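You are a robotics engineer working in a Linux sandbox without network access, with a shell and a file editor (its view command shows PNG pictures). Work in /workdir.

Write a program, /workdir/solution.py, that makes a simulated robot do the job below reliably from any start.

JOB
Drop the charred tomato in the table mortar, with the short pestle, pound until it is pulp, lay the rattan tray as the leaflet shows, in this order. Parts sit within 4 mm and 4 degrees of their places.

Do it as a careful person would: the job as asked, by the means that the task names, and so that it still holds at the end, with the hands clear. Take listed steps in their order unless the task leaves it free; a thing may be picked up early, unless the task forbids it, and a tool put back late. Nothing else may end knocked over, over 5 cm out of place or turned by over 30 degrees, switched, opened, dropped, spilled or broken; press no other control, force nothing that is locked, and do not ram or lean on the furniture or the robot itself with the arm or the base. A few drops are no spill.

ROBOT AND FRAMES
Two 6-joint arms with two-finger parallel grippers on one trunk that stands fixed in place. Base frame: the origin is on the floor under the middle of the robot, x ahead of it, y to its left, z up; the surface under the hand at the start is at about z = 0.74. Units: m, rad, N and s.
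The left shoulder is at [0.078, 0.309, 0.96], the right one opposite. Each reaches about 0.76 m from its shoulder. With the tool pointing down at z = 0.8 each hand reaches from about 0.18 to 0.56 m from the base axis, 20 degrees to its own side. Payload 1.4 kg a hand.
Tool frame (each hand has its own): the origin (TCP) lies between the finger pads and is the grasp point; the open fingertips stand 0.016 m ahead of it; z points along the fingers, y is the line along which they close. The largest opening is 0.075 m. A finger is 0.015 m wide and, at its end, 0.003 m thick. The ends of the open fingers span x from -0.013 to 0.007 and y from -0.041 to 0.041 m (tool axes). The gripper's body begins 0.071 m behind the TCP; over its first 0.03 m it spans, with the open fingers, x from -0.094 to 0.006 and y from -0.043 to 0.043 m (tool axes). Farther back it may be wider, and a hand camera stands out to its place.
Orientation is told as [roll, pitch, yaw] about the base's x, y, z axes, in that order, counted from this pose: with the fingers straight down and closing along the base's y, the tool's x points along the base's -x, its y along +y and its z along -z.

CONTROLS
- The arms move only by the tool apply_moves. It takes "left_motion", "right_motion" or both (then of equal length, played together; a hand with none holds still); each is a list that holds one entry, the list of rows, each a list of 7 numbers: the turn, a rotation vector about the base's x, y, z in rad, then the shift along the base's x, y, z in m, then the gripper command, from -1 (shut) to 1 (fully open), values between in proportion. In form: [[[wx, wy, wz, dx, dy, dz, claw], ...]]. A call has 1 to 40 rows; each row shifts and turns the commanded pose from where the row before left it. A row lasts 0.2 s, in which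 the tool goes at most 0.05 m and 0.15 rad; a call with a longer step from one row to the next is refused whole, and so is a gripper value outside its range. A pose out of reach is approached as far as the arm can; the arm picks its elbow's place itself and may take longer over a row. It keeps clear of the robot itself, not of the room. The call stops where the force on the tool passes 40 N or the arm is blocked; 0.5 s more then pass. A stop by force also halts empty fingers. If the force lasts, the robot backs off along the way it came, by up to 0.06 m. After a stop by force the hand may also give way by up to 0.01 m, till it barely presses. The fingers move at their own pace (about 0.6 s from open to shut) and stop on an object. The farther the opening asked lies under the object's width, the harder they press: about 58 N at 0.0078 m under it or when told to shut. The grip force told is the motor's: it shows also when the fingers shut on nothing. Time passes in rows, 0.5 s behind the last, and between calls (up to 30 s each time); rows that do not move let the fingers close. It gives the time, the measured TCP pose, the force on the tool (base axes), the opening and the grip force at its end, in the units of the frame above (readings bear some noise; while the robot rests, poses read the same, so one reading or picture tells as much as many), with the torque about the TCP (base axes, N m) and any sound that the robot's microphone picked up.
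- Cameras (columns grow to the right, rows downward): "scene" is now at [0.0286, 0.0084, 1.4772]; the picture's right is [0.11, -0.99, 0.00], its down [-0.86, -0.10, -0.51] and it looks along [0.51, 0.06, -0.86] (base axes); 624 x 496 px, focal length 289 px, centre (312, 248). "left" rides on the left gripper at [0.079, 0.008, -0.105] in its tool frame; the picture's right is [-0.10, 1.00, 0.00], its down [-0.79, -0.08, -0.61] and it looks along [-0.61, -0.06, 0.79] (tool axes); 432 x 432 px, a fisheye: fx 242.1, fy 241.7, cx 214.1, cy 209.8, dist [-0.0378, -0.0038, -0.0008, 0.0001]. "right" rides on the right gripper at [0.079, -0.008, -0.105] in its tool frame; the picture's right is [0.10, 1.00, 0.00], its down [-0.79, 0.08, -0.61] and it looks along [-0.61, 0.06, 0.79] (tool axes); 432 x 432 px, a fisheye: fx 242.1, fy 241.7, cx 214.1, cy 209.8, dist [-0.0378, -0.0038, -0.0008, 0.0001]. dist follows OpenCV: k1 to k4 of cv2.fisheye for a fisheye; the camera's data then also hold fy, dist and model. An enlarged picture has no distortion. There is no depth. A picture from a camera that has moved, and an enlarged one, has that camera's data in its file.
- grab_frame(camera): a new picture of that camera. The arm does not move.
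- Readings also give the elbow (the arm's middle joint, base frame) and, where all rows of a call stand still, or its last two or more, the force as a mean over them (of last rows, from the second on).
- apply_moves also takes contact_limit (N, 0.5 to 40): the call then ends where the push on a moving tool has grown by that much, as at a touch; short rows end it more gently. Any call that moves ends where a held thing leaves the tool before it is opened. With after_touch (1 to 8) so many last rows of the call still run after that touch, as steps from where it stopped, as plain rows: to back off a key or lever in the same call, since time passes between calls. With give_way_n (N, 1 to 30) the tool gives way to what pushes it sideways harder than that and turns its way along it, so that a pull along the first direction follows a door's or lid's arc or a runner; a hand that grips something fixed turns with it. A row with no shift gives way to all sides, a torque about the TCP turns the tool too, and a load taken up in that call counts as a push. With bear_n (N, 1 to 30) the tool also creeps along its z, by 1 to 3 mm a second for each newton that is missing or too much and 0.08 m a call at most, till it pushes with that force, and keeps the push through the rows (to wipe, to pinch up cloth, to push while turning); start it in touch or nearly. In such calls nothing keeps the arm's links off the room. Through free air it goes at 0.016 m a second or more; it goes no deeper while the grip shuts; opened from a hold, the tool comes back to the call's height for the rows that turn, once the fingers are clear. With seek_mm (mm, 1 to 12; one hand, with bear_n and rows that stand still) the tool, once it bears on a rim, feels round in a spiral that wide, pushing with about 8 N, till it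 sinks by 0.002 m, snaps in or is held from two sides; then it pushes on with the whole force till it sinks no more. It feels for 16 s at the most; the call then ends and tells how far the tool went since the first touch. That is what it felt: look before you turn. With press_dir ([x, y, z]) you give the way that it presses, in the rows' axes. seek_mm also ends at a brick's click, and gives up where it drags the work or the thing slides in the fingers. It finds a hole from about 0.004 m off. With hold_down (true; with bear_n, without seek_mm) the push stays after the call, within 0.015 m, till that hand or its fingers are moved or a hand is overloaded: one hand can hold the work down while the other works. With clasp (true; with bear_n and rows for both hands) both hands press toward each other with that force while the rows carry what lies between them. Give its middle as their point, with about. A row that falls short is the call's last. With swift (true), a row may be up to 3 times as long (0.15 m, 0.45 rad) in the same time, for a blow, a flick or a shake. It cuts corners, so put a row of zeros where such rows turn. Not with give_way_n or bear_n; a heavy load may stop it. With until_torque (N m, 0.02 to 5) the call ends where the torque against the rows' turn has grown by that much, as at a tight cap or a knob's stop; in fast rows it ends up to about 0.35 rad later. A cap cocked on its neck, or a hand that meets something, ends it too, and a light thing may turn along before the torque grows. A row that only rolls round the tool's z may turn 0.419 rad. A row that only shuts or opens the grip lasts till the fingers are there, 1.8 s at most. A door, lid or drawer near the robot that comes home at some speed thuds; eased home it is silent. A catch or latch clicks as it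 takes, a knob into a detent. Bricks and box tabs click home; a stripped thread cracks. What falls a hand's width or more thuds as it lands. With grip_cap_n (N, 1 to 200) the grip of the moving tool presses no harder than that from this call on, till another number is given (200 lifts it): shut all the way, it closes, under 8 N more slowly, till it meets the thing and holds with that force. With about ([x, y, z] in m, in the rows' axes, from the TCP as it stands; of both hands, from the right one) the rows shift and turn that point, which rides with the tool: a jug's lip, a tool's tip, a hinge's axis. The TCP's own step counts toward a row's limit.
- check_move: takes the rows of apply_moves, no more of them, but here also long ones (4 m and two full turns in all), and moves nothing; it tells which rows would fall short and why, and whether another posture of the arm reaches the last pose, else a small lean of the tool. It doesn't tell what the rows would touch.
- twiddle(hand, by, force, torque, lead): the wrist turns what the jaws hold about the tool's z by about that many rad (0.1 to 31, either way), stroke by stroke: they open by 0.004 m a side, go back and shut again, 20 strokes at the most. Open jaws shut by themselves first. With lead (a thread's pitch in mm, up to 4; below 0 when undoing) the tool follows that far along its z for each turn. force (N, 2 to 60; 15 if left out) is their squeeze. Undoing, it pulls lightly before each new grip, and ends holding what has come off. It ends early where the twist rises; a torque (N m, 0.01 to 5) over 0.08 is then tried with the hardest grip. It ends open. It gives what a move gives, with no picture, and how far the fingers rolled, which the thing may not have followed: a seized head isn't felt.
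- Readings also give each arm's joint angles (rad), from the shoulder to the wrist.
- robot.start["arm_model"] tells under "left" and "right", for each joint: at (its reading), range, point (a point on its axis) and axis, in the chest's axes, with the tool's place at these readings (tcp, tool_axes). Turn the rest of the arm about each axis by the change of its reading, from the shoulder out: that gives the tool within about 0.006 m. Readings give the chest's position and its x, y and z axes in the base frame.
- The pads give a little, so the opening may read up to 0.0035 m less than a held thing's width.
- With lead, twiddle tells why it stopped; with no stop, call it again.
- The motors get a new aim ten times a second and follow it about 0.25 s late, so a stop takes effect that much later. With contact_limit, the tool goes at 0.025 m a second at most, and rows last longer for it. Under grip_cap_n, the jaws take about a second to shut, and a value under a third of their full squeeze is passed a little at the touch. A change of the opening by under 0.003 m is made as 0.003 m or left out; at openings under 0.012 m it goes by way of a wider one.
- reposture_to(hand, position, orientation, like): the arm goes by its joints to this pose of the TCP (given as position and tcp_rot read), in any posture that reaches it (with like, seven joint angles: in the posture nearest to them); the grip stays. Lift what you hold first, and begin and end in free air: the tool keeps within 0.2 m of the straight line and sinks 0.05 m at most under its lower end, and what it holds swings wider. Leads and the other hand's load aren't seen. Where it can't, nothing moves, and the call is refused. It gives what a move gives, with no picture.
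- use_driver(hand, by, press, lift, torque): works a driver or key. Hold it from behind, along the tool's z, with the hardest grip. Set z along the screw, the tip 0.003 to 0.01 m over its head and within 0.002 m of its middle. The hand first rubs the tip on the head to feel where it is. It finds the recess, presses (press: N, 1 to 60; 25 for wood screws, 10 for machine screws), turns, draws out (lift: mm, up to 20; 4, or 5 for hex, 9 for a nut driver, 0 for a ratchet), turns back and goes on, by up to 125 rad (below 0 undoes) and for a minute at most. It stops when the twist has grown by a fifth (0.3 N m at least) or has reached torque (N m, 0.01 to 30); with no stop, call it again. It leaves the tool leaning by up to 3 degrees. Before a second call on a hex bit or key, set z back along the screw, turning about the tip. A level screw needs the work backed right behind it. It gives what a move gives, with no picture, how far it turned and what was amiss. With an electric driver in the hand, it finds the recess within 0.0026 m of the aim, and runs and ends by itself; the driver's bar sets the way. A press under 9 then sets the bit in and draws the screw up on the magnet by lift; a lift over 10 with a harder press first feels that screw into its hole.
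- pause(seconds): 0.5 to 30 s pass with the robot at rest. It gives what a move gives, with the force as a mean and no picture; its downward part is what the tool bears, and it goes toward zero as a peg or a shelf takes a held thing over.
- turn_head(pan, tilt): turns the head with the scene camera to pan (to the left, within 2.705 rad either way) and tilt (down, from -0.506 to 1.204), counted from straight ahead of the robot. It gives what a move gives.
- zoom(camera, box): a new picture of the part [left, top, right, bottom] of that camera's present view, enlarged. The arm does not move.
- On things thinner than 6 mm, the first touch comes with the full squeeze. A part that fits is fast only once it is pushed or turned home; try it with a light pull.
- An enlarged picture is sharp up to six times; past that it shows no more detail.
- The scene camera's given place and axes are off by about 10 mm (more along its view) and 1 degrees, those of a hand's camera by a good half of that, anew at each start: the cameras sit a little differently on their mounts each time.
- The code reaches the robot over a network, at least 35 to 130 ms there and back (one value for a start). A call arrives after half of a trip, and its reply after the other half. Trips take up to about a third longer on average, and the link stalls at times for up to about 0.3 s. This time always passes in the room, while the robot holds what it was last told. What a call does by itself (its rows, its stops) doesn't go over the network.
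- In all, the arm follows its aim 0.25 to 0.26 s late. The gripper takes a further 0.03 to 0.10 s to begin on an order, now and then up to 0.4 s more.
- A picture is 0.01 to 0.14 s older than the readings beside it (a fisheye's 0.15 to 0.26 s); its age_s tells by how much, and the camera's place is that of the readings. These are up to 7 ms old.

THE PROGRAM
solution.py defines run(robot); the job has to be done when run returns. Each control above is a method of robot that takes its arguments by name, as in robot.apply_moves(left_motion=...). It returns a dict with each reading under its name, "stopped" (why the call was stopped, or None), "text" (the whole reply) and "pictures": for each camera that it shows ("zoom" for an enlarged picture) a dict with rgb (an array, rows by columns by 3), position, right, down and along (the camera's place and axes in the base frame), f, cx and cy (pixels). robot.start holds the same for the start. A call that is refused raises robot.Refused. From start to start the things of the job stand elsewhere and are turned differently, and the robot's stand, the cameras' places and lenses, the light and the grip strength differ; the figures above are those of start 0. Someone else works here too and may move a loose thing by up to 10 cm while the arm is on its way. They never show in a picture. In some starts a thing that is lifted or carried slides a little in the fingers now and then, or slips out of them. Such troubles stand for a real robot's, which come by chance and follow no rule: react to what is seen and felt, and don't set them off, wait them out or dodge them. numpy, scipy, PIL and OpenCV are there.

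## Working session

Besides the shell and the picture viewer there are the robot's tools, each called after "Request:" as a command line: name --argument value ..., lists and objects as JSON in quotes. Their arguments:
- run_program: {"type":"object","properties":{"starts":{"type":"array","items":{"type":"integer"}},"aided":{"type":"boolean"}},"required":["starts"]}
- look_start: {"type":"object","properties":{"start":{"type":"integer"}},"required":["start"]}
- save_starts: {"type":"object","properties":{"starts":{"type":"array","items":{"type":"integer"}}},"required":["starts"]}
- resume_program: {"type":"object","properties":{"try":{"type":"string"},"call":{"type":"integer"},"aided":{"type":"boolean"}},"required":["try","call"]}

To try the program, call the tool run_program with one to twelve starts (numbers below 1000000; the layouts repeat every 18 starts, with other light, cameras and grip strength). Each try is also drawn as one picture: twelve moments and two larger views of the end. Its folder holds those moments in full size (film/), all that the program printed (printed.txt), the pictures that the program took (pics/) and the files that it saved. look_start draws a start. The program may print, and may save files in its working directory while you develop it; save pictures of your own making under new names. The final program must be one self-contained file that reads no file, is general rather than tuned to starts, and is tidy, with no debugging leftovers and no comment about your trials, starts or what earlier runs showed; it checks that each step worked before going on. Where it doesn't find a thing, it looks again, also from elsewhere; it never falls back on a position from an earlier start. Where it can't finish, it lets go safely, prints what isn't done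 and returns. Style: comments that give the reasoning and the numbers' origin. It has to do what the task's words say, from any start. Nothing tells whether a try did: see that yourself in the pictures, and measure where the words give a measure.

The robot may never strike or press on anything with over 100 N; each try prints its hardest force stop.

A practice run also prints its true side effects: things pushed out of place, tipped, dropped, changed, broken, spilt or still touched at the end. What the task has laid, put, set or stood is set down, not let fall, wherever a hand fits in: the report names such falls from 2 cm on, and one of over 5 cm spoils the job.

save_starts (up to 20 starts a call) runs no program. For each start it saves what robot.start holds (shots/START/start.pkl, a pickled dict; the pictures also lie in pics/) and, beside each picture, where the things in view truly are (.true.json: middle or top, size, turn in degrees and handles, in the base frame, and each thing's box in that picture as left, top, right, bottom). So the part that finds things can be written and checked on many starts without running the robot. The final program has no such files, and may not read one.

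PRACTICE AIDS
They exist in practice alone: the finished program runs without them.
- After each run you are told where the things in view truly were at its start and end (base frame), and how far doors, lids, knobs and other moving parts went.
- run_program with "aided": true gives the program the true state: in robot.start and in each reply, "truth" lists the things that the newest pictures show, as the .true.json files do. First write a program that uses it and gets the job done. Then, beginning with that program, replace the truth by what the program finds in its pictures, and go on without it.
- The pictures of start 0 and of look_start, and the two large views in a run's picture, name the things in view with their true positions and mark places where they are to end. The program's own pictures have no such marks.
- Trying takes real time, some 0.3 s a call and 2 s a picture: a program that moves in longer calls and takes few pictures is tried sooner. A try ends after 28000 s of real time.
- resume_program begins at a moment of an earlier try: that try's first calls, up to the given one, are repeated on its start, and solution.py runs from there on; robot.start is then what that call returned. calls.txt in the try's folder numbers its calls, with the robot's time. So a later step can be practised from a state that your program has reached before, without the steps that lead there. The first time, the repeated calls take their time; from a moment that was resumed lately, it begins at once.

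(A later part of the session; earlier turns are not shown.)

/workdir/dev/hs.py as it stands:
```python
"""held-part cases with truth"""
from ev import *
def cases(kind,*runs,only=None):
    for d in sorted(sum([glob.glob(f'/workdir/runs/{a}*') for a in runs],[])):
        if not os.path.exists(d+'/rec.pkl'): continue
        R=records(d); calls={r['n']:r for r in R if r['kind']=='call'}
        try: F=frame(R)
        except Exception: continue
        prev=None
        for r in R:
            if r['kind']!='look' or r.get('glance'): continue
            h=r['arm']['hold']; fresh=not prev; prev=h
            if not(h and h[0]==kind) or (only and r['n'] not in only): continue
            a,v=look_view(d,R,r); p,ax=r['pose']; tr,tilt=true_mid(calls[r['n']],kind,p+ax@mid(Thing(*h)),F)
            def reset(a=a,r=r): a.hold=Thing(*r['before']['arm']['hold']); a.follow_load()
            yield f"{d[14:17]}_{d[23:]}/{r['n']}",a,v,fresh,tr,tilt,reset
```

```bash
cd /workdir/dev && cat src/90_job.py; cat t24.py chk.py
```

```text
# ---------------------------------------------------------------------------------------------
# The job
# ---------------------------------------------------------------------------------------------

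# The steps in their order; from the mortar on they are the leaflet's.
STEPS = {"tomato": "the tomato in the mortar", "pulp": "the tomato pounded to pulp",
         "pestle": "the pestle back in its cup", "mortar": "the mortar in the tray's middle ring",
         "aubergine": "an aubergine in each small ring", "basket": "a basket in each large ring",
         "rice ball": "a rice ball in each basket", "lid": "a lid on each basket"}
TOLERANCE = 4 * MM
NEARBY = 0.015      # a part this near its place is in or on its vessel


class Job:
    def __init__(self, robot):
        self.robot, self.table = robot, Table(robot)
        self.arms = [Arm(robot, self.table, hand) for hand in SIDE]
        self.whole_tomato, self.pulped = None, False
        self.settings = {}  # how often each part has been set into a place
        self.passed = set()  # the steps that have once been seen done

    # --- looking ---

    def prepare(self):
        """Finds the parts and calibrates both arms."""
        for arm in self.arms:
            arm.forget()
            arm.park()
        self.table.survey()
        before = self.table.tray.p
        for arm in self.arms:
            arm.calibrate()
            arm.park()
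        self.review()
        if norm(self.table.tray.p - before) > 2 * MM:
            raise Setback("the tray was moved while the arms were measured against it")
        self.scout()

    def review(self):
        for arm in self.arms:
            arm.park()
        self.table.review([arm.load for arm in self.arms])

    def scout(self):
        """The hands look for whatever the scene camera misses."""
        table = self.table
        for spot in [np.r_[mat.mean(0), TABLE] for mat in table.mats] + [table.tray.p]:
            arm = min(self.arms, key=lambda a: norm(shoulder(a.hand) - spot))
            if table.missing() and arm.load is None:
                axes = tool_axes(bearing(arm, spot), 0.3)
                arm.travel(arm.within_reach(spot + [-0.02, 0, 0.22], axes), axes)
                table.search([arm.look()])
                arm.park()

    def unfilled(self, kind, allowed):
        """The places that lack a thing of this kind, and the things that are in no place."""
        things, empty = self.table.all(kind), []
        for place in self.table.places(kind):
            seated = [t for t in things if norm(t.p - place.p) < allowed(t) and t.lean < PERCHED]
            things = [t for t in things if t not in seated]
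            empty += [] if seated else [place]
        return empty, things

    def leeway(self, thing):
        """How far off its place a part is left alone.

        The scene camera errs by 0.5 mm, and seldom by 1.4 mm, so at first that much is taken off
        the tolerance.  It widens with each setting, as one more would hardly do better, and once
        the step is passed.  The heavy mortar only has to stand in its ring, which leaves it 3.5 mm
        of play.  Parts without a ring are centred by their vessels or lie too deep in them to be
        taken again, and a filled basket has no room for a finger.
        """
        filled = any(norm((t.p - thing.p)[:2]) < NEARBY for t in self.table.all("rice ball"))
        if thing.kind not in RINGS or filled:
            return NEARBY
        if thing.kind in self.passed | {"mortar"}:
            return TOLERANCE + 0.8 * MM
        return TOLERANCE - 1.4 * MM + 0.5 * MM * (self.settings.get(thing, 1) - 1)

    def done(self, step, allowed=None):
        if step == "pulp" or (step == "tomato" and self.whole_tomato):
            return step == "tomato" or self.pulped
        return (len(self.table.places(step)) == STOCK[step]
                and not self.unfilled(step, allowed or self.leeway)[0])

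    # --- carrying ---

    def is_free(self, thing, spots):
        """Whether the thing would have 15 mm to spare at each of these spots."""
        return np.all([(norm((spots - t.p)[..., :2]) > t.shape.radius + thing.shape.radius + 0.015)
                       | (t is self.table.tray) * (spots[..., 2] > TABLE + TRAY_FLOOR / 2)
                       for t in self.table.things if t is not thing], axis=0)

    def spare_places(self, thing, awkwardness):
        """A few free places for the thing off the tray, the least awkward first."""
        table, radius = self.table, min(thing.shape.radius, 0.04)   # the mortar's foot is no wider
        spots = table.ground(table.tray.p + lattice(np.arange(-0.3, 0.1, 0.01),
                                                    np.arange(-0.5, 0.5, 0.01), [0]))
        # Between the mats there is sure to be table, but a mat's rim is no place to stand.
        between = cv2.convexHull(np.vstack(table.mats).astype(np.float32))[:, 0]
        spots = spots[(depth_within(between, spots) > radius) & self.is_free(thing, spots)
                      & (abs(table.inside_mats(spots)) > radius + 0.012)
                      & (spots[:, 2] < TABLE + TRAY_FLOOR / 2) & (norm(spots - thing.p) > 0.02)]
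        chosen = []
        for spot in sorted(spots, key=awkwardness):
            if len(chosen) < 7 and all(norm(spot - other) > 0.05 for other in chosen):
                chosen.append(spot)
        return [Place(None, spot) for spot in chosen]

    def spare_rings(self, thing):
        rings = self.table.places(thing.kind) if thing.kind in RINGS else []
        return [ring for ring in rings if self.is_free(thing, ring.p)]

    def direct(self, things, place):
        """The cheaper arm's way to bring one of the things to place: its cost and its moves."""
        plans = [(*plan(arm, things, place.p)[:2], arm) for arm in self.arms]
        cost, thing, arm = min(plans, key=lambda option: option[0])
        return cost, [(arm, thing, place)] if thing else []

    def roundabout(self, first, stop, things, place):
        """The same with one of the first things brought to a stop beforehand."""
        cost, moves = self.direct(first, stop)
        if moves:
            moved = moves[0][1]
            origin, moved.p = moved.p, stop.p
            more, rest = self.direct([moved] if moved in things else things, place)
            moved.p = origin
            cost, moves = cost + more + 2, moves + rest
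        return cost, moves

    def moves(self, things, place):
        """The moves that bring one of the things to place.

        Where no arm does that well, the thing is set down on the way for the other arm.  Where
        it is hemmed in, a neighbour is set aside; not the pestle, which cannot stand by itself.
        """
        def out_of_reach(spot):
            return max(norm(spot - shoulder(hand)) for hand in SIDE)

        def clearance(spot):
            return min(norm(spot - t.p) for t in things)

        # A comfortable move costs under 3, and a tight vessel adds up to 11 to that.
        options = [self.direct(things, place)]
        if options[0][0] > 3 + 11 * (things[0].kind in ("tomato", "rice ball")):
            stops = self.spare_rings(things[0]) + self.spare_places(things[0], out_of_reach)
            options += [self.roundabout(things, stop, things, place) for stop in stops]
        neighbours = [t for t in self.table.things
                      if t.kind in GRASPS and t.kind != "pestle" and t not in things]
        for other in sorted(neighbours, key=lambda t: clearance(t.p) - t.shape.radius)[:3]:
            if not any(np.isfinite(cost) for cost, _ in options):
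                stops = self.spare_places(other, lambda spot: -clearance(spot))
                options += [self.roundabout([other], stop, things, place) for stop in stops]
        cost, moves = min(options, key=lambda option: option[0])
        if not np.isfinite(cost):
            raise Setback(f"no arm can bring the {things[0].kind} to its place")
        return moves

    def carry(self, things, place):
        for arm, thing, stop in self.moves(things, place):
            pose = plan(arm, [thing], stop.p)[2]
            if pose is None or thing in self.table.lost:
                raise Setback(f"the {thing.kind} cannot be taken over")
            pick(arm, thing, pose)
            put(arm, stop)
            self.settings[thing] = self.settings.get(thing, 0) + (stop is place)
            self.review()

    # --- the steps ---

    def lay(self, kind):
        """Brings one thing of this kind to a place that lacks one."""
        empty, things = self.unfilled(kind, self.leeway)
        if not (empty and things):
            raise Setback(f"a {kind if empty else SEATS[kind][0]} is not to be seen")
        for place in empty:
            askew = [t for t in things if norm((t.p - place.p)[:2]) < 2 * t.shape.radius]
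            if askew:
                return self.carry(askew, place)
        return self.carry(things, empty[0])

    def make_pulp(self):
        """Pounds the tomato, puts the pestle back, and judges the result by touch and by colour."""
        table = self.table
        if not all(table.all(kind) for kind in ("pestle", "mortar", "cup")):
            raise Setback("pestle, cup and mortar are not all to be seen")
        pestle, mortar = table.all("pestle")[0], table.all("mortar")[0]
        plans = [(*plan(arm, [pestle], mortar.p + 0.05 * UP), arm) for arm in self.arms]
        _, _, pose, arm = min(plans, key=lambda option: option[0])
        if pose is None:
            raise Setback("no arm can bring the pestle to the mortar")
        # From here on the tomato loses its shape, and only its colour is watched.
        self.whole_tomato = self.whole_tomato or table.redness(mortar)
        table.things, table.stock["tomato"] = [t for t in table.things if t.kind != "tomato"], 0
        pick(arm, pestle, pose)
        arm.origin = table.places("pestle")[0], arm.origin[1]
        flattened = pound(arm, mortar)
        put(arm, *arm.origin)
        self.review()
        # Pulp is at least 2.5 times as bright as the charred skin and the shade beside it.
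        self.pulped = flattened and table.redness(mortar) > 1.6 * self.whole_tomato

    def put_back(self, arm):
        """Takes the load to where it came from.  The next attempt goes to a free place near by."""
        if not self.table.trusted:
            self.review()
        place, axes = arm.origin
        for spare in self.spare_places(arm.load, lambda spot: abs(norm(spot - place.p) - 0.04)):
            with suppress(Setback):
                arm.origin = spare, placing_stance(arm, spare.p)[0]
                break
        if place.vessel is None and not self.is_free(arm.load, place.p):
            place, axes = arm.origin
        put(arm, place, axes)

    def recover(self):
        """Frees the hands and finds out how things stand."""
        for arm in self.arms:
            if arm.load is not None:
                try:
                    arm.grip(0, rows=8)
                except Setback:
                    self.table.lose(arm.load)
                    arm.load = arm.hold = None
                else:
                    self.put_back(arm)
        self.review()
        self.scout()

    def insist(self, action, times=3):
        """Does something, anew after each setback; the last one is passed on."""
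        for _ in range(times - 1):
            try:
                return action()
            except (Setback, self.robot.Refused) as setback:
                print(f"Trying again: {setback}.")
        return action()

    def work(self):
        """Takes the first step that the pictures do not show as done, till none is left."""
        self.insist(self.prepare)
        attempts = {step: 5 + 3 * STOCK.get(step, 0) for step in STEPS}
        while step := next((step for step in STEPS if not self.done(step)), None):
            if attempts[step] == 0:
                raise Setback("too many attempts at one step")
            attempts[step] -= 1
            self.passed.update(list(STEPS)[:list(STEPS).index(step)])
            try:
                self.make_pulp() if step == "pulp" else self.lay(step)
            except (Setback, self.robot.Refused) as setback:
                print(f"Trying again: {setback}.")
                self.insist(self.recover)

    def withdraw(self):
        """Sets down what is still held, if it can where that came from, and clears the hands."""
        for arm in self.arms:
            if arm.holds_load():
                above = arm.origin[0].p + 0.1 * UP
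                with suppress(Setback, self.robot.Refused):
                    arm.travel(*holding_pose(arm, above, swung(arm.pose()[1], bearing(arm, above))))
                arm.lower(self.table.ground(arm.load.p))
                let_go(arm)
            arm.load = arm.hold = None
            arm.park()

    def report(self):
        # A pestle has more play in its cup than the parts on the tray are allowed, and a lid that
        # sits level is centred by its basket better than the scene camera can tell.
        for step, text in STEPS.items():
            if not self.done(step, lambda t: NEARBY if t.kind in ("pestle", "lid") else TOLERANCE):
                print(f"Not done: {text}.")


def run(robot):
    job = Job(robot)
    # Whatever ends the work, be it a fit that breaks down, the hands still let go and withdraw.
    for stage in (job.work, lambda: job.insist(job.withdraw)):
        try:
            stage()
        except Exception as trouble:
            print(f"Giving up: {trouble}.")
    job.report()
from ev import *
import re
kind=sys.argv[1]; rows=[]
vec=lambda l:np.array(re.search(r'\[(.*?)\]',l)[1].split(),float)
for d in sorted(sum([glob.glob(f'/workdir/runs/{a}*') for a in sys.argv[2:]],[])):
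    R=records(d); calls={r['n']:r for r in R if r['kind']=='call'}; L=open(d+'/log.txt').read().split('\n'); F=frame(R)
    for i,l in enumerate(L):
        if f'DONE {kind}' not in l: continue
        n=int(l.split()[0]); done=vec(l); back=lambda w:next(x for x in L[i::-1] if w in x)
        low,rel,place=vec(back('  lower')),vec(back('release off')),vec(back(' PUT'))/1e3
        r=[r for r in R if r['kind']=='look' and r['n']<n][-1]; p,ax=r['pose']; t=Thing(*r['arm']['hold']); m=p+ax@mid(t)
        tr,tilt=true_mid(calls[r['n']],kind,m,F)
        fin=np.nanmean([true_mid(calls[k],kind,place+MID[kind]*MM*UP,F)[0] for k in range(n-3,n+1)],0)-place
        tg=heading(azimuth_of(ax)); s=np.cross(UP,tg); sign=np.sign((p-m)@s) if GRASPS[kind].wall else 1; B=np.array([tg,sign*s])[:,:2]
        row=[B@x[:2] for x in ((tr-m)*1e3,low,rel,fin*1e3,done)]+[fin[:2]*1e3-done[:2]]; rows.append(row)
        if norm(row[3])>float(os.environ.get('M',0)): print(d[14:],r['arm']['hand'][0],int(sign),'az%.0f'%np.degrees(azimuth_of(ax)),'T%.0f e%.1f'%(tilt,np.degrees(np.arccos((ax@t.axes)[2,2]))),*[f'{w}({a:.1f},{b:.1f})' for w,(a,b) in zip(('hold','low','rel','true','seen'),row)])
A=np.array(rows); print(len(A),'mean',np.nanmean(A,0).ravel(),'\nstd',np.nanstd(A,0).ravel()); print('true radius sorted top',np.sort(norm(A[:,3])[np.isfinite(A[:,3,0])])[-12:],'seen',np.sort(norm(A[:,4]))[-12:])
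"""chk.py run...: last true offsets (aided runs)"""
from tools import *
def truths(R): return [(r['n'],r['reply']['truth']) for r in R if r['kind']=='call' and r['reply'].get('truth')]
def items(t): return t['things'] if isinstance(t,dict) else t
if __name__=='__main__':
  for d in sorted(sum([glob.glob(f'/workdir/runs/{a}*') for a in sys.argv[1:]],[])):
    R=records(d); last={}
    for n,t in truths(R):
        L=[(KIND[x['name']],np.array(x['centre'])*1e3,x) for x in items(t) if x['name'] in KIND]; tr=[x for x in L if x[0]=='tray']
        if not tr: continue
        c=tr[0][1]; yaw=[r for r in R if r['kind']=='weave'][0]['tray'][2]; ax=turn('z',np.radians(tr[0][2]['yaw']+90))
        for kind in ('mortar','aubergine','basket','rice ball','lid'):
            for k,m in enumerate(RINGS.get(kind,RINGS['basket'])):
                p=c+ax@m*1e3
                for kk,q,x in L:
                    if kk==kind and norm((q-p)[:2])<15 and q[2]<{'mortar':853,'aubergine':829,'basket':848,'rice ball':848,'lid':885}[kind]:
                        ref=last['basket',k][2] if kind in('rice ball','lid') and ('basket',k) in last else p; last[kind,k]=((q-ref)[:2],x['tilt'],q)
    print(d[14:],*[f"{kind[:3]}"+''.join(f"({last[kind,k][0][0]:.0f},{last[kind,k][0][1]:.0f}"+(f" T{last[kind,k][1]})" if last[kind,k][1] else ")") for k in range(3) if (kind,k) in last) for kind in ('mortar','aubergine','basket','rice ball','lid')])
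```

```bash
cd /workdir/dev && cat src/70_arm.py
```

```text
# ---------------------------------------------------------------------------------------------
# An arm: where its tool truly is, and how to get it somewhere
# ---------------------------------------------------------------------------------------------

# What lies between the readings and the true pose: the joints' zeros (6), their give per N m
# (6), shift and tilt of the shoulder (6), shift and turn of the tool (6).  Usual value and spread.
USUAL_ERRORS = np.r_[np.zeros(6), 0, 0.0007, 0.001, 0.003, 0, 0, np.zeros(12)]
ERROR_SPREAD = np.r_[[0.04] * 6, [0.001] * 6, [0.015] * 3, [0.012] * 3, [0.002] * 3, [0.007] * 3]
PLAY = doubt(0.8 * MM, 0.8 * MM, 0.003, 0.003)  # backlash, which no fixed model explains
NO_LEFTOVER = np.zeros(3), np.eye(3)
SAG = 0.012     # at long reach, friction may leave the tool this much lower than elsewhere


class Arm:
    def __init__(self, robot, table, hand):
        self.robot, self.table, self.hand = robot, table, hand
        self.reading = robot.start
        self.aim = p, axes = self.read_pose()
        self.opening = FULL_OPENING
        picture = robot.start["pictures"][hand]
        self.cast = colour_cast(picture["rgb"])
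        view = View(picture, self.cast)
        self.mount = (view.p - p) @ axes, axes.T @ view.axes
        self.forget()
        self.load = self.hold = None    # the thing held, and its pose in the tool frame
        self.origin = None              # the place it was taken from, and the tool's axes there
        self.free_trail = np.zeros(6)   # of the joints, when they last bore no weight to speak of
        self.lifted = None              # the hand picture from when the load had just been lifted
        self.regrips = 5                # how often a load that has slid may yet be taken anew
        self.tried = []                 # poses in which a pick went wrong

    # --- where the tool is ---

    def forget(self):
        self.errors, self.sightings, self.calibrated = USUAL_ERRORS, [], False
        self.leftover = NO_LEFTOVER     # of the last sighting, beyond the model

    def read(self, name):
        return np.array(self.reading[f"{self.hand}_{name}"])

    def read_pose(self):
        roll, pitch, yaw = self.read("tcp_rot")
        return self.read("position"), turn("z", yaw) @ turn("y", pitch) @ turn("x", roll) @ DOWN

    def joints(self):
        return inverse(self.hand, *self.read_pose())

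    def trail(self):
        return inverse(self.hand, *self.aim) - self.joints()

    def modelled_pose(self, q, errors):
        zeros, give, stand, tool = errors.reshape(4, 6)
        p, axes = forward(self.hand, q + zeros + give * gravity_torque(self.hand, q))[:2]
        p = p + apply(axes, tool[:3]) - shoulder(self.hand)
        return (shoulder(self.hand) + stand[:3] + apply(rot(stand[3:]), p),
                rot(stand[3:]) @ axes @ rot(tool[3:]))

    def pose(self):
        """The tool's true position and axes."""
        p, axes = self.modelled_pose(self.joints(), self.errors)
        return p + self.leftover[0], self.leftover[1] @ axes

    def solve(self, p, axes):
        """The joint readings at which the tool truly has this pose."""
        zeros, give, stand, tool = self.errors.reshape(4, 6)
        axes = rot(-stand[3:]) @ self.leftover[1].T @ axes @ rot(-tool[3:])
        p = apply(rot(-stand[3:]), p - self.leftover[0] - stand[:3] - shoulder(self.hand))
        q = inverse(self.hand, p + shoulder(self.hand) - apply(axes, tool[:3]), axes) - zeros
        return q - give * gravity_torque(self.hand, q)

    def obstacles(self):
        return [t for t in self.table.things if t is not self.load]

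    def take_up(self, thing):
        p, axes = self.pose()
        self.load, self.hold = thing, Thing(thing.kind, (thing.p - p) @ axes, axes.T @ thing.axes)

    def holds_load(self):
        return (self.load is not None
                and self.read("grip_width") > 0.3 * GRASPS[self.load.kind].width)

    def follow_load(self):
        if self.load is not None:
            p, axes = self.pose()
            self.load.p, self.load.axes = p + axes @ self.hold.p, axes @ self.hold.axes

    # --- looking ---

    def picture(self):
        """A hand picture, posed in the tool frame."""
        view = View(self.robot.grab_frame(camera=self.hand)["pictures"][self.hand], self.cast)
        view.p, view.axes = self.mount
        return view

    def locate(self, view, q):
        """Finds the tool's true pose in its picture, taken at these joint readings."""
        def tool_pose():
            seen = view.axes @ self.mount[1].T
            return view.p - seen @ self.mount[0], seen

        p, axes = self.modelled_pose(q, self.errors)
        p, axes = p + self.leftover[0], self.leftover[1] @ axes
        view.p, view.axes = p + axes @ self.mount[0], axes @ self.mount[1]
        if not self.calibrated:
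            marks = self.table.weave.marks(view, self.table.things, 0.05)
            if marks is None:
                return
            fit([view], {}, (), (20, 6, 3), (p, doubt(0.05, 0.05, 0.25, 0.25)), marks)
        marks = self.table.weave.marks(view, self.table.things, 6 * MM)
        nearby = {t.copy(): KNOWN for t in self.obstacles()
                  if t.kind != "tomato" and norm(t.middle - view.p) < 0.35 + t.size}
        hiding = [t for t in self.table.things if t is self.load or t.kind == "tomato"]
        spread = fit([view], nearby, hiding, (10, 5, 3, 2), (tool_pose()[0], 1.5 * PLAY), marks)
        p, axes = tool_pose()
        # The mortar's weight bends the arm in a way that the model leaves out.
        if self.load is None or self.load.kind != "mortar":
            weight = np.linalg.inv(np.linalg.cholesky(spread + np.diag(PLAY ** 2)))
            self.sightings.append((q, p, axes, weight))
            self.refit()
        modelled = self.modelled_pose(q, self.errors)
        self.leftover = p - modelled[0], axes @ modelled[1].T
        self.follow_load()

    def refit(self):
        q, seen_p, seen_axes, weights = map(np.array, zip(*self.sightings))

        def misfit(errors):
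            p, axes = self.modelled_pose(q, errors)
            twist = np.cross(axes, seen_axes, axis=1).sum(2) / 2
            off = apply(weights, np.hstack([seen_p - p, twist])).ravel()
            return np.r_[off / (1 + (off / 3) ** 2) ** 0.25, (errors - USUAL_ERRORS) / ERROR_SPREAD]

        self.errors = least_squares(misfit, self.errors, x_scale=ERROR_SPREAD, ftol=1e-4).x

    def glance(self):
        """Takes a hand picture, and from it the pose of the tool."""
        view = self.picture()
        mask_gripper(view, self.read("grip_width"))
        self.locate(view, self.joints())
        return view

    def look(self, fresh=False):
        """The same, and how the load lies in the fingers."""
        view = self.glance()
        if self.load is not None:
            self.check_hold(view, fresh)
        return view

    def check_hold(self, view, fresh):
        """Fits the load from several guesses.  The bolder a guess, the better it has to fit.

        A fresh grip always shifts the load a little, and may tip it.  Later it seldom slides, so
        the old pose is preferred, except for soft food, which is held very lightly.
        """
        mask_rings(view, self.table.tray)
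        load, others, (p, axes) = self.load, self.obstacles(), self.pose()
        lean, tips = (0.002, [0]) if load.kind in ROUND else (0.1, [0, 0.1, -0.1])
        hinges = np.array([axes[:, 1], unit(np.cross(axes[:, 1], UP))])
        fits = []

        def guess(favour, reaches, across=1.5 * MM, sunk=0.0, tip=(0, 0)):
            tipped = rot(tip @ hinges)
            held = Thing(load.kind, p + tipped @ (load.p - p) - sunk * UP, tipped @ load.axes)
            held.held_at = p
            fit([view], {held: doubt(across, max(across, 3 * MM), lean, lean)}, others, reaches)
            fits.append((support(view, held, others), favour, held))

        guess(0.2 if GRASPS[load.kind].force > DENTING and not fresh else -0.04, ())
        guess(0.04, (4, 3, 2))
        guess(0, (16, 10, 6, 3, 2))
        for tip in lattice(tips, tips)[1:] if fresh else ():
            guess(0, (10, 6, 3, 2), tip=tip)
        if load.kind != "mortar":   # too little of its outline shows to tell its distance
            guess(-0.12, (16, 10, 6, 3, 2), across=0.01)
        # A basket's bands can bear out 0.6 to 0.75 of a wrong outline.  So long as none fits
        # better, it may have slid, as far as to the fingertips.
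        for sunk, *tip in lattice(np.arange(0, 0.025, 0.006), np.linspace(-0.2, 0.2, 5), tips):
            if load.kind == "basket" and max(share for share, _, _ in fits) < 0.8:
                guess(0, (10, 6, 3, 2), 4 * MM, sunk, tip)
        best = max(fits, key=lambda option: option[0] and option[0] + option[1])[2]
        load.p, load.axes = best.p, best.axes
        self.take_up(load)

    def calibrate(self):
        """Looks at the weave from four sides, so high that the readings' errors do no harm."""
        tray, shots = self.table.tray.p, []
        toward = np.arctan2(*(tray - shoulder(self.hand))[1::-1])
        stances = (0.05, 0, 0.25), (0.09, 0.9, 0.3), (0.12, 0, 0.55), (0.09, -0.7, 0.3)
        for back, swing, tilt in stances:
            axes = tool_axes(toward + swing, tilt)
            self.travel(self.within_reach(tray + 0.22 * UP - back * heading(toward), axes), axes)
            shots.append((self.picture(), self.joints()))
        self.mount = find_mount([view for view, _ in shots], self.read("grip_width"))
        for view, q in shots:
            view.p, view.axes = self.mount
            mask_gripper(view, self.read("grip_width"))
            self.locate(view, q)
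        if len(self.sightings) < 3:
            raise Setback(f"the {self.hand} hand's camera does not find the tray's weave")
        self.calibrated = True

    # --- moving ---

    def play(self, rows, **options):
        """Runs rows of (turn, shift) at the present opening.  Rows that are too long are split."""
        claw, limit = float(2 * self.opening / FULL_OPENING - 1), 3 if options.get("swift") else 1
        parts = [int(max(norm(row[:3]) / 0.148, norm(row[3:]) / 0.049) / limit) + 1 for row in rows]
        rows = [[*map(float, row / n), claw] for row, n in zip(rows, parts) for _ in range(n)]
        for first in range(0, len(rows), 40):
            motion = rows[first:first + 40]
            self.reading = self.robot.apply_moves(**{f"{self.hand}_motion": [motion]}, **options)
            for row in motion:
                self.aim = self.aim[0] + row[3:6], rot(row[:3]) @ self.aim[1]
            self.follow_load()
            # After a stop or a shortfall the robot counts on from where the tool has got to.
            if self.reading["stopped"] or "out of reach" in self.reading["text"]:
                self.aim = self.read_pose()
                self.table.trusted &= not self.reading["stopped"]
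                raise Setback(self.reading["stopped"] or f"the {self.hand} arm fell short")
        if self.load is not None and not self.holds_load():
            raise Setback(f"the {self.load.kind} is not between the fingers")

    def follow(self, path, rest=1, **options):
        """Aims the joints along a path."""
        rows, (p, axes) = [], self.aim
        for next_p, next_axes in zip(*forward(self.hand, path)[:2]):
            rows.append(np.r_[rotvec(next_axes @ axes.T), next_p - p])
            p, axes = next_p, next_axes
        self.play(rows + [np.zeros(6)] * rest, **options)

    def nudge(self, shift, twist=np.zeros(3), **options):
        self.play([np.r_[twist, shift], np.zeros(6)], **options)

    def grip(self, opening, rows=3, **options):
        self.opening = opening
        self.play([np.zeros(6)] * rows, **options)

    def within_reach(self, p, axes):
        """The positions, each drawn toward the shoulder as far as the joints need."""
        inward = unit((shoulder(self.hand) - p) * [1, 1, 0])
        options = p + np.multiply.outer(np.arange(0, 0.2, 0.002), inward)
        q = self.solve(options, axes)
        reached = (q[..., 2] > JOINT_MIN[2]) & (q[..., 3] < JOINT_MAX[3])
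        return p + 0.002 * reached.argmax(0)[..., None] * inward

    def route(self, start, goal):
        """A joint path up, across and down that leaves good room, and the room all along it."""
        centres, radii, _ = gripper_spheres(max(self.opening, self.read("grip_width")))
        wanted = 3 * SAG
        if self.load is not None:
            skin = self.hold.p + self.hold.shape.skin(200) @ self.hold.axes.T
            centres, radii = np.vstack([centres, skin]), np.r_[radii, np.zeros(len(skin))]
            wanted += SAG * (self.load.kind == "mortar")
        best, least = None, np.inf
        for bow, height in lattice((0, 0.08, -0.08, 0.16, -0.16),
                                   np.arange(min(start[0][2], goal[0][2], 1.05), 1.06, 0.015)):
            cost = 10 * height + 5 * abs(bow)
            if cost > least:
                continue
            raised = [(np.r_[p[:2], max(p[2], height)], axes) for p, axes in (start, goal)]
            legs = leg(start, raised[0]), leg(*raised, bow), leg(raised[1], goal)
            p, axes = (np.concatenate(part) for part in zip(*legs))
            # Behind the tray stands the leaflet, so no detour leads out that way.
            if p[:, 0].max() > max(start[0][0], goal[0][0], self.table.tray.p[0]) + 0.01:
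                continue
            p = self.within_reach(p, axes)
            path = self.solve(p, axes)
            room = (gaps(carried_along(centres, p, axes), self.obstacles()) - radii).min(1)
            cost += np.maximum(0, 1 - room[1:] / wanted) ** 2 @ norm(np.diff(p, axis=0)) / 0.005
            if cost < least and all(r.min() > min(0, r[0]) - give for r, give in
                                    ((joint_room(path), 0.02), (room, MM))):
                best, least = (path, room), cost
        if best is None:
            raise Setback(f"the {self.hand} arm has no clear way")
        return best

    def travel(self, p, axes):
        """Goes to a pose in free air; slowly where room is scarce, since it cuts corners."""
        if self.load is None or self.load.kind != "mortar":
            self.leftover = NO_LEFTOVER
        path, room = self.route(self.pose(), (p, axes))
        self.follow(paced(self.hand, path, np.clip(0.7 * room[1:], 0.012, 0.04)), rest=2)

    def glide(self, p, axes, pace=0.015):
        """A straight move, aimed beyond the goal by as much as the joints now trail their aim."""
        self.follow(paced(self.hand, self.solve(*leg(self.pose(), (p, axes))), pace) + self.trail())

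    def settle(self, p, axes, across, up, point=np.zeros(3)):
        """Nudges the aim till a point of the tool frame is where this pose would have it.

        Every nudge scatters by 0.7 mm sideways and up to 3 mm in height.  So a small error is
        only partly made good, lest the arm hunt, and the tolerances widen by and by.  Tells
        how many nudges it took.
        """
        for count in range(12):
            now_p, now_axes = self.pose()
            off, twist = p + axes @ point - now_p - now_axes @ point, rotvec(axes @ now_axes.T)
            if max(norm(off[:2]) / across, abs(off[2]) / up, norm(twist) / 0.025) < 1 + count / 10:
                break
            off -= off.clip(-3 * MM, 3 * MM) * [0.15, 0.15, 0.4]
            self.nudge(off - np.cross(0.7 * twist, now_axes @ point), 0.7 * twist)
        return count

    def lower(self, goal):
        """Lowers the load's foot to goal, keeping it in line.  Tells how far above that it stops.

        The arm pushes with about 0.5 N for each millimetre that it lags, so it gives up at 6 N.
        A load that clearly lags has touched.  It is then steered no more, lest it drag the tray
        along, and within 3 mm of the goal it has landed.  A basket is not pressed down at all:
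        the leaning wrist would give, and skid it outward.
        """
        lags, touched = [], False
        short = (3.8 if self.load.kind == "basket" else 0.8) * MM
        while (off := goal - self.load.p)[2] < -short and sum(lags) < 12 * MM:
            step, before = min(6 * MM, 2.3 * MM - short - off[2]), self.load.p[2]
            self.nudge(np.r_[(0 if touched else 0.7) * off[:2], -step])
            lags.append(step - (before - self.load.p[2]))
            touched = lags[-1] > step / 2
            if len(lags) == 1 and self.load.kind != "mortar":
                self.free_trail = self.trail()
            if touched and (self.load.p - goal)[2] < 3 * MM:
                break
        return (self.load.p - goal)[2]

    def relax(self):
        """Eases the arm's strain to a slight push down, or it would spring when it lets go."""
        p, axes = forward(self.hand, self.joints() + self.free_trail)[:2]
        row = np.r_[rotvec(axes @ self.aim[1].T), p - 2 * MM * UP - self.aim[0]]
        if norm(row[3:]) > 5 * MM:
            self.play([row / 3] * 3 + [np.zeros(6)])

    def rest_pose(self):
        """Beside the shoulder, where it hides nothing of the table; a load stays upright."""
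        azimuth = 0.4 * SIDE[self.hand]
        axes = tool_axes(azimuth, 0.25) if self.load is None else swung(self.pose()[1], azimuth)
        return np.array([0.25, 0.46 * SIDE[self.hand], 1.03 if self.load is None else 0.98]), axes

    def park(self):
        if norm(self.pose()[0] - self.rest_pose()[0]) > 0.04:
            self.travel(*self.rest_pose())


def azimuth_of(axes):
    return np.arctan2(-axes[0, 1], axes[1, 1])


def swung(axes, azimuth):
    """The tool's axes turned about the vertical to this azimuth."""
    return turn("z", azimuth - azimuth_of(axes)) @ axes


def leg(start, goal, bow=0.0):
    """Poses about a centimetre apart from start to goal, on a line that bulges sideways by bow.

    The turn about the vertical goes by the front, as the wrist must, even if that is longer.
    """
    shift, swing = goal[0] - start[0], azimuth_of(goal[1]) - azimuth_of(start[1])
    rest = rotvec(turn("z", -swing) @ goal[1] @ start[1].T)
    count = 2 + int(max(norm(shift) / 0.012, np.hypot(swing, norm(rest)) / 0.06))
    shares = np.linspace(0, 1, count)
    bulge = np.outer(np.sin(np.pi * shares), bow * unit(np.cross(UP, shift)))
    return (start[0] + np.outer(shares, shift) + bulge,
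            np.array([turn("z", s * swing) @ rot(s * rest) @ start[1] for s in shares]))


def paced(hand, path, pace):
    """A joint path cut into rows, eased at both ends, in which the tool goes at most pace.

    A nearly straight elbow lags far behind the other joints unless it is moved slowly.
    """
    steps, bend = abs(np.diff(path, axis=0)), np.maximum(path[1:, 2] - STRAIGHT_ELBOW, 0.2)
    rows = np.max([norm(np.diff(forward(hand, path)[0], axis=0)) / pace, steps.max(1) / 0.12,
                   steps[:, 2] / (0.15 * bend)], axis=0)
    clock = np.r_[0, np.cumsum(rows + 1e-9)]
    ticks = np.cumsum(np.r_[0.4, np.ones(int(clock[-1] + 0.2)), 0.4])
    return np.column_stack([np.interp(ticks / ticks[-1], clock / clock[-1], q) for q in path.T])
```

```bash
cd /workdir/dev && OMP_NUM_THREADS=1 M=0 python t24.py mortar 021 022 023; cat ev.py; cat t27.py; cat wrap.py
```

```text
021_start101 r 1 az25 T1 e1.1 hold(0.8,0.5) low(0.0,0.3) rel(-0.1,0.4) true(0.4,1.0) seen(0.5,1.1)
021_start102 r -1 az5 T2 e2.5 hold(1.7,-2.2) low(-0.2,0.3) rel(-1.3,0.4) true(1.6,-2.9) seen(1.2,-3.2)
021_start45 r 1 az57 T1 e1.2 hold(-0.8,0.6) low(-0.0,0.2) rel(-0.8,1.0) true(0.1,0.4) seen(-0.2,0.7)
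021_start47 r 1 az23 T1 e1.0 hold(0.0,0.7) low(0.5,0.2) rel(0.0,1.1) true(0.4,0.9) seen(0.4,0.7)
021_start48 r -1 az-5 T2 e1.8 hold(1.2,-0.5) low(-0.5,-0.9) rel(-2.2,1.1) true(0.4,-0.8) seen(0.0,-0.6)
021_start50 l 1 az-24 T1 e1.2 hold(2.0,-1.9) low(0.0,-0.1) rel(-0.8,0.6) true(2.5,-2.5) seen(2.6,-2.4)
021_start54 r 1 az65 T1 e1.4 hold(0.2,1.2) low(2.1,-1.2) rel(1.0,-1.6) true(2.2,0.4) seen(1.9,0.4)
021_start56 r -1 az19 T1 e1.0 hold(0.9,-0.6) low(-0.9,-0.7) rel(-1.3,1.0) true(-1.7,-2.3) seen(-1.9,-2.0)
022_start46 r 1 az57 T1 e1.4 hold(1.9,-1.5) low(-0.2,-0.4) rel(-0.4,0.6) true(2.3,0.6) seen(2.3,0.4)
022_start49 r 1 az61 T2 e1.8 hold(-0.1,0.3) low(0.3,0.1) rel(-0.4,0.7) true(1.2,1.7) seen(0.4,1.5)
022_start51 l 1 az-26 T7 e1.0 hold(-0.6,0.9) low(-0.7,0.2) rel(-1.9,0.5) true(-4.0,1.5) seen(-3.4,0.9)
022_start52 r -1 az24 T1 e1.7 hold(2.4,-1.5) low(0.3,-0.2) rel(0.0,2.2) true(2.9,-2.0) seen(2.8,-1.9)
022_start53 r -1 az45 T1 e0.9 hold(0.4,0.5) low(-0.1,-0.1) rel(-0.6,-0.6) true(0.2,-1.4) seen(-0.3,-0.4)
022_start55 r -1 az31 T1 e1.2 hold(0.3,-0.2) low(-0.2,-0.1) rel(-1.1,-0.5) true(-0.1,-1.9) seen(-0.9,-1.9)
022_start65 r 1 az21 T1 e1.1 hold(0.5,-0.1) low(0.7,0.1) rel(0.3,-0.3) true(1.3,0.8) seen(0.6,1.0)
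022_start66 r -1 az-1 T1 e1.8 hold(0.7,-1.3) low(-0.1,-0.8) rel(-1.4,-0.8) true(-0.6,-4.0) seen(-0.5,-3.6)
022_start68 l 1 az-23 T1 e1.1 hold(-0.5,1.3) low(0.5,-0.3) rel(-0.4,-0.4) true(0.2,-0.2) seen(0.1,-0.9)
022_start72 r 1 az60 T1 e0.6 hold(0.2,0.6) low(1.0,-0.6) rel(-0.1,0.1) true(1.7,1.6) seen(1.2,1.6)
022_start83 r 1 az24 T1 e1.1 hold(0.4,0.4) low(0.7,0.4) rel(-2.4,-0.2) true(-1.5,1.8) seen(-1.6,1.3)
022_start84 r -1 az5 T1 e1.6 hold(0.2,-0.1) low(1.0,-0.2) rel(0.6,1.3) true(0.5,-2.1) seen(0.5,-1.8)
023_start1001 r 1 az25 T1 e0.9 hold(0.2,0.2) low(-0.3,0.0) rel(-1.0,1.8) true(-0.0,2.3) seen(-0.4,2.0)
023_start1002 r -1 az6 T1 e1.8 hold(0.9,-1.4) low(0.0,-0.3) rel(-1.2,0.3) true(1.6,-2.9) seen(1.4,-2.2)
023_start57 r -1 az41 T1 e2.3 hold(3.4,-1.7) low(-1.1,-0.2) rel(-1.6,0.9) true(2.7,-2.8) seen(2.1,-2.6)
023_start58 r -1 az33 T2 e1.3 hold(0.2,-0.4) low(-0.2,0.1) rel(-1.0,2.6) true(0.1,-0.2) seen(-0.4,-0.1)
023_start59 r -1 az27 T1 e2.0 hold(2.4,-1.2) low(-0.3,-0.0) rel(-2.4,-0.2) true(0.8,-3.8) seen(0.9,-3.0)
023_start61 r -1 az36 T0 e1.4 hold(3.1,-2.2) low(-0.3,-0.2) rel(-1.2,0.4) true(3.1,-2.6) seen(2.7,-2.1)
023_start62 r -1 az43 T1 e0.6 hold(0.7,-0.4) low(-0.9,-0.3) rel(-1.9,1.0) true(-1.0,-2.0) seen(-1.5,-1.2)
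023_start64 r 1 az55 T1 e1.3 hold(-0.6,1.6) low(-0.0,-0.1) rel(-0.4,1.4) true(-0.6,1.3) seen(-0.7,1.1)
023_start74 r -1 az23 T3 e3.0 hold(2.0,-1.4) low(1.2,-0.7) rel(0.9,-0.7) true(2.6,-1.9) seen(2.6,-1.6)
023_start78 l 1 az-25 T0 e0.9 hold(0.1,0.2) low(-0.0,0.1) rel(-0.6,0.4) true(0.6,0.5) seen(0.4,-0.2)
023_start86 r 1 az71 T2 e1.7 hold(0.6,0.7) low(0.5,-0.3) rel(-0.7,0.1) true(1.5,1.0) seen(1.3,1.3)
023_start90 r 1 az62 T1 e1.6 hold(1.4,-0.0) low(0.1,-0.3) rel(-1.1,-0.3) true(2.6,-0.1) seen(2.0,-0.1)
32 mean [ 0.82 -0.28  0.09 -0.19 -0.79  0.44  0.75 -0.63  0.5  -0.56  0.12  0.38] 
std [1.05 1.05 0.65 0.38 0.86 0.89 1.53 1.81 1.46 1.6  0.28 0.3 ]
true radius sorted top [2.57 2.85 3.18 3.28 3.29 3.53 3.56 3.83 3.92 4.01 4.03 4.28] seen [2.28 2.59 2.82 3.08 3.16 3.3  3.41 3.42 3.42 3.55 3.58 3.62]
"""evaluation helpers: truth in my frame"""
from chk import *
MID={'tomato':16,'mortar':40.5,'pestle':70,'basket':34,'rice ball':22,'lid':26,'aubergine':16.5}
def frame(R):
    """rigid map truth->mine, from the first reviews"""
    A,B=[],[]; calls={r['n']:r for r in R if r['kind']=='call'}
    for rv in [r for r in R if r['kind']=='review']:
        for n in range(rv['first']-1,rv['n']+1):
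            for x in items(calls[n]['reply'].get('truth') or []) if n in calls else []:
                k=KIND.get(x['name'])
                if k in ('basket','aubergine','lid','rice ball','mortar','tray'):
                    c=[t[1] for t in rv['table']['things'] if t[0]==k and norm(t[1][:2]-x["centre"][:2])<0.045]
                    if c: A.append(x['centre'][:2]); B.append(c[0][:2])
    A,B=np.array(A),np.array(B); M=cv2.estimateAffinePartial2D(A*1e3,B*1e3,ransacReprojThreshold=2)[0]
    return lambda c: np.r_[M[:,:2]@np.array(c[:2])+M[:,2]/1e3,c[2]]
def true_mid(call,kind,near,F):
    L=[(F(x['centre']),x['tilt']) for x in items(call['reply'].get('truth') or []) if KIND.get(x['name'])==kind]
    L=[x for x in L if norm(x[0]-near)<0.05]
    return min(L,key=lambda x:norm(x[0]-near)) if L else (np.full(3,np.nan),np.nan)
def mid(t): return t.p+t.axes[:,2]*MID[t.kind]*MM
"""sequential re-run of check_hold"""
from hs import *
E=[];k=0
for name,a,v,fresh,tr,tilt,reset in cases(sys.argv[1],*sys.argv[2:]):
    k=0 if fresh else k+1; old=(tr-mid(a.load))*1e3; reset()
    if k: a.hold=h; a.follow_load()
    a.check_hold(v,fresh); h=a.hold; new=(tr-mid(a.load))*1e3; E.append((k,norm(old[:2]),norm(new[:2])))
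    if E[-1][2]>2.6: print(name,k,old,new)
A=np.array(E)
for k in (0,1,2): print(k,(A[:,0]==k).sum(),np.nanmean(A[A[:,0]==k],0),np.nanpercentile(A[A[:,0]==k],95,axis=0))
# ======== development wrapper ========
import pickle, time, copy, traceback, os, glob
cv2.setNumThreads(1)
np.set_printoptions(precision=1, suppress=True, linewidth=200)
LOG = open('log.txt', 'w'); REC = open('rec.pkl', 'wb'); STATE = {'n': 0, 't': 0, 'job': None}
def log(*a): print(f"{STATE['n']:3d} {STATE['t']:.0f}", *a, file=LOG, flush=True)
def rec(kind, **k): pickle.dump(dict(kind=kind, n=STATE['n'], **k), REC); REC.flush()
def ser(t): return None if t is None else (t.kind, t.p.copy(), t.axes.copy())
def arm_state(a): return dict({k: copy.copy(v) for k, v in a.__dict__.items() if k not in ('robot', 'table', 'reading', 'load', 'hold', 'lifted', 'origin')}, reading={k: v for k, v in a.reading.items() if k not in ('pictures', 'arm_model', 'truth')}, hold=ser(a.hold), load=a.table.things.index(a.load) if a.load in a.table.things else None)
def table_state(T): return dict(things=[ser(t) for t in T.things], mats=T.mats, stock=dict(T.stock), cam=(T.camera.p, T.camera.axes), cast=T.cast)
class Spy:
    def __init__(s, r): s.r = r; s.start = r.start; s.Refused = r.Refused
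    def __getattr__(s, name):
        def f(**k):
            o = getattr(s.r, name)(**k); STATE['n'] += 1; STATE['t'] = o.get('time', STATE['t'])
            rec('call', name=name, args=k, reply={a: b for a, b in o.items() if a != 'pictures'})
            extra = [l for l in o['text'].split('\n') if not l.startswith(('time', 'left', 'right', 'chest', 'head')) and l.strip()] if name == 'apply_moves' else []
            if o.get('stopped') or any(w in o['text'] for w in ('sound', 'heard', 'reach', 'thud')): log('  !!', o.get('stopped'), extra)
            return o
        return f
def around(owner, name):
    def deco(fn):
        orig = owner[name] if isinstance(owner, dict) else getattr(owner, name)
        w = lambda *a, **k: fn(orig, *a, **k)
        owner.__setitem__(name, w) if isinstance(owner, dict) else setattr(owner, name, w)
    return deco
G = globals()
@around(Arm, 'look')
def _(orig, a, *x, **k):
    before = dict(arm=arm_state(a), table=table_state(a.table)); p0, R0 = a.pose(); h0 = ser(a.hold)
    try: return orig(a, *x, **k)
    finally:
        p, R = a.pose(); rec('look', before=before, arm=arm_state(a), table=table_state(a.table), pose=(p, R))
        log('  look', (p - p0) * 1e3, np.degrees(rotvec(R @ R0.T)), *(['held', (a.hold.p - h0[1]) * 1e3, np.degrees(rotvec(a.hold.axes @ h0[2].T)), 'lean %.1f' % np.degrees(a.load.lean)] if h0 and a.hold else []))
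@around(G, 'drift')
def _(orig, a, v): r = orig(a, v); log('  drift %.2f' % r); return r
@around(Arm, 'glance')
def _(orig, a):
    import sys
    if sys._getframe(2).f_code.co_name != 'put': return orig(a)
    before = dict(arm=arm_state(a), table=table_state(a.table)); p0, R0 = a.pose(); v = orig(a); p, R = a.pose()
    rec('look', before=before, arm=arm_state(a), table=table_state(a.table), pose=(p, R), glance=True); log('  glance', (p - p0) * 1e3, np.degrees(rotvec(R @ R0.T))); return v
@around(Arm, 'calibrate')
def _(orig, a):
    m = a.mount[0]; orig(a); e = a.errors; log('calibrated', a.hand, len(a.sightings), 'mount', (a.mount[0] - m) * 1e3, np.degrees(e[:6]), e[12:15] * 1e3, np.degrees(e[15:18]))
@around(Arm, 'settle')
def _(orig, a, p, axes, tol, up, point=np.zeros(3), **k):
    off = lambda: (a.pose()[0] + a.pose()[1] @ point - p - axes @ point) * 1e3
    o = off(); n = STATE['n']; r = orig(a, p, axes, tol, up, point, **k); log('  settle', STATE['n'] - n, o, off(), 'ang %.1f' % np.degrees(norm(rotvec(a.pose()[1] @ axes.T)))); return r
@around(Arm, 'take_up')
def _(orig, a, t): orig(a, t); log('  gripped w %.1f f %.1f' % (a.read('grip_width') * 1e3, a.read('grip_force')))
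@around(G, 'sight')
def _(orig, a, t, *x, **k):
    p = t and t.p; r = orig(a, t, *x, **k)
    if t and t.kind != 'tray': log('  sight', t.kind, (t.p - p) * 1e3)
    return r
@around(G, 'pick')
def _(orig, a, t, pose, *x): log('PICK', a.hand, t.kind, t.p * 1e3, 'tilt %.0f' % np.degrees(np.arccos(-pose[1][2, 2]))); return orig(a, t, pose, *x)
@around(G, 'put')
def _(orig, a, place, *x): STATE['place'] = place; log(' PUT', place.p * 1e3); return orig(a, place, *x)
@around(G, 'let_go')
def _(orig, a, *x, **k): log('  release off', (a.load.p - STATE.get('place', a.load).p) * 1e3, 'lean %.1f' % np.degrees(a.load.lean), 'F', a.read('ft_force')); return orig(a, *x, **k)
@around(Table, 'read_tray')
def _(orig, T, v): orig(T, v); rec('weave', rgb=v.rgb.astype(np.uint8), pose=(v.p, v.axes), focal=v.focal, centre=v.centre, tray=ser(T.tray)); log('tray', T.tray.p * 1e3, round(np.degrees(rotvec(T.tray.axes)[2]), 1), 'missing', T.missing())
@around(Table, 'review')
def _(orig, T, *x):
    before = table_state(T); old = {t: t.p for t in T.things}; n = STATE['n']; V = orig(T, *x)
    rec('review', first=n + 1, before=before, table=table_state(T), arms=[arm_state(a) for a in STATE['job'].arms], job={k: v for k, v in STATE['job'].__dict__.items() if isinstance(v, (bool, int, float, np.floating, np.bool_, set))})
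    log('review', *[f'{t.kind} {(t.p - old[t]) * 1e3}' for t in T.things if t in old and norm(t.p - old[t]) > 1e-3], *[f'LOST {t.kind}' for t in old if t not in T.things], *[f'NEW {t.kind} {t.p * 1e3} {np.degrees(t.lean):.0f}' for t in T.things if t not in old]); return V
@around(Job, '__init__')
def _(orig, j, r): orig(j, r); STATE['job'] = j
@around(Setback, '__init__')
def _(orig, s, m): orig(s, m); log('SETBACK', m)
@around(Arm, 'play')
def _(orig, a, rows, **k):
    orig(a, rows, **k)
    if k.get('swift'): log('  blow', (a.load.p - a.table.all('mortar')[0].p) * 1e3, a.read('ft_force'))
@around(Job, 'carry')
def _(orig, j, things, place):
    orig(j, things, place); kind = things[0].kind
    log('DONE', kind, min(((t.p - place.p) * 1e3 for t in j.table.all(kind)), key=norm, default=None))
@around(Arm, 'route')
def _(orig, a, s, g):
    r = orig(a, s, g); m = r[1][3:-3]
    if len(m) and m.min() < 0.015: log('  route room %.0f at %d/%d' % (m.min() * 1e3, m.argmin() + 3, len(r[1])))
    return r
@around(Arm, 'lower')
def _(orig, a, g): n = STATE['n']; r = orig(a, g); log('  lower', STATE['n'] - n, (a.load.p - g) * 1e3, 'F', a.read('ft_force')); return r
@around(Table, 'redness')
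def _(orig, T, m): r = orig(T, m); log('redness %.0f' % r); return r
def records(d):
    f = open(d + '/rec.pkl', 'rb'); out = []
    while True:
        try: out.append(pickle.load(f))
        except EOFError: return out
def restore(robot, d, n):
    """The job as it was at the review that ended with call n."""
    import json
    from PIL import Image
    R = records(d); s = [r for r in R if r['kind'] == 'review' and r['n'] == n][0]; w = [r for r in R if r['kind'] == 'weave' and r['n'] <= n][0]
    robot.start = dict(robot.start, pictures={c: dict(json.load(open(f'{d}/pics/000_{c}.json')), rgb=np.array(Image.open(f'{d}/pics/000_{c}.png').convert('RGB'))) for c in ('scene', 'left', 'right')})
    open('parent.txt', 'w').write(d)
    j = Job(robot); T = j.table; t = s['table']; T.things = [Thing(*x) for x in t['things']]; T.tray = T.all('tray')[0]; T.mats, T.stock = t['mats'], t['stock']; T.camera.p, T.camera.axes = t['cam']
    v = View(dict(robot.start['pictures']['scene'], rgb=w['rgb']), T.cast); v.p, v.axes = w['pose']; v.focal, v.centre = w['focal'], w['centre']; tr = Thing(*w['tray']); T.weave = Weave(v, tr, [tr]); T.weave.tray = T.tray; rec(**{k: x for k, x in w.items() if k != 'n'})
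    for a, st in zip(j.arms, s['arms']): a.__dict__.update(st)
    j.__dict__.update(s['job'])
    return j
_run = G.get('run')
def run(robot):
    t0 = time.time(); c0 = time.process_time()
    try: G.get('experiment', _run)(Spy(robot))
    except Exception: log(traceback.format_exc()); print(traceback.format_exc()[-100:])
    log('end: real %.0f cpu %.0f' % (time.time() - t0, time.process_time() - c0))
```

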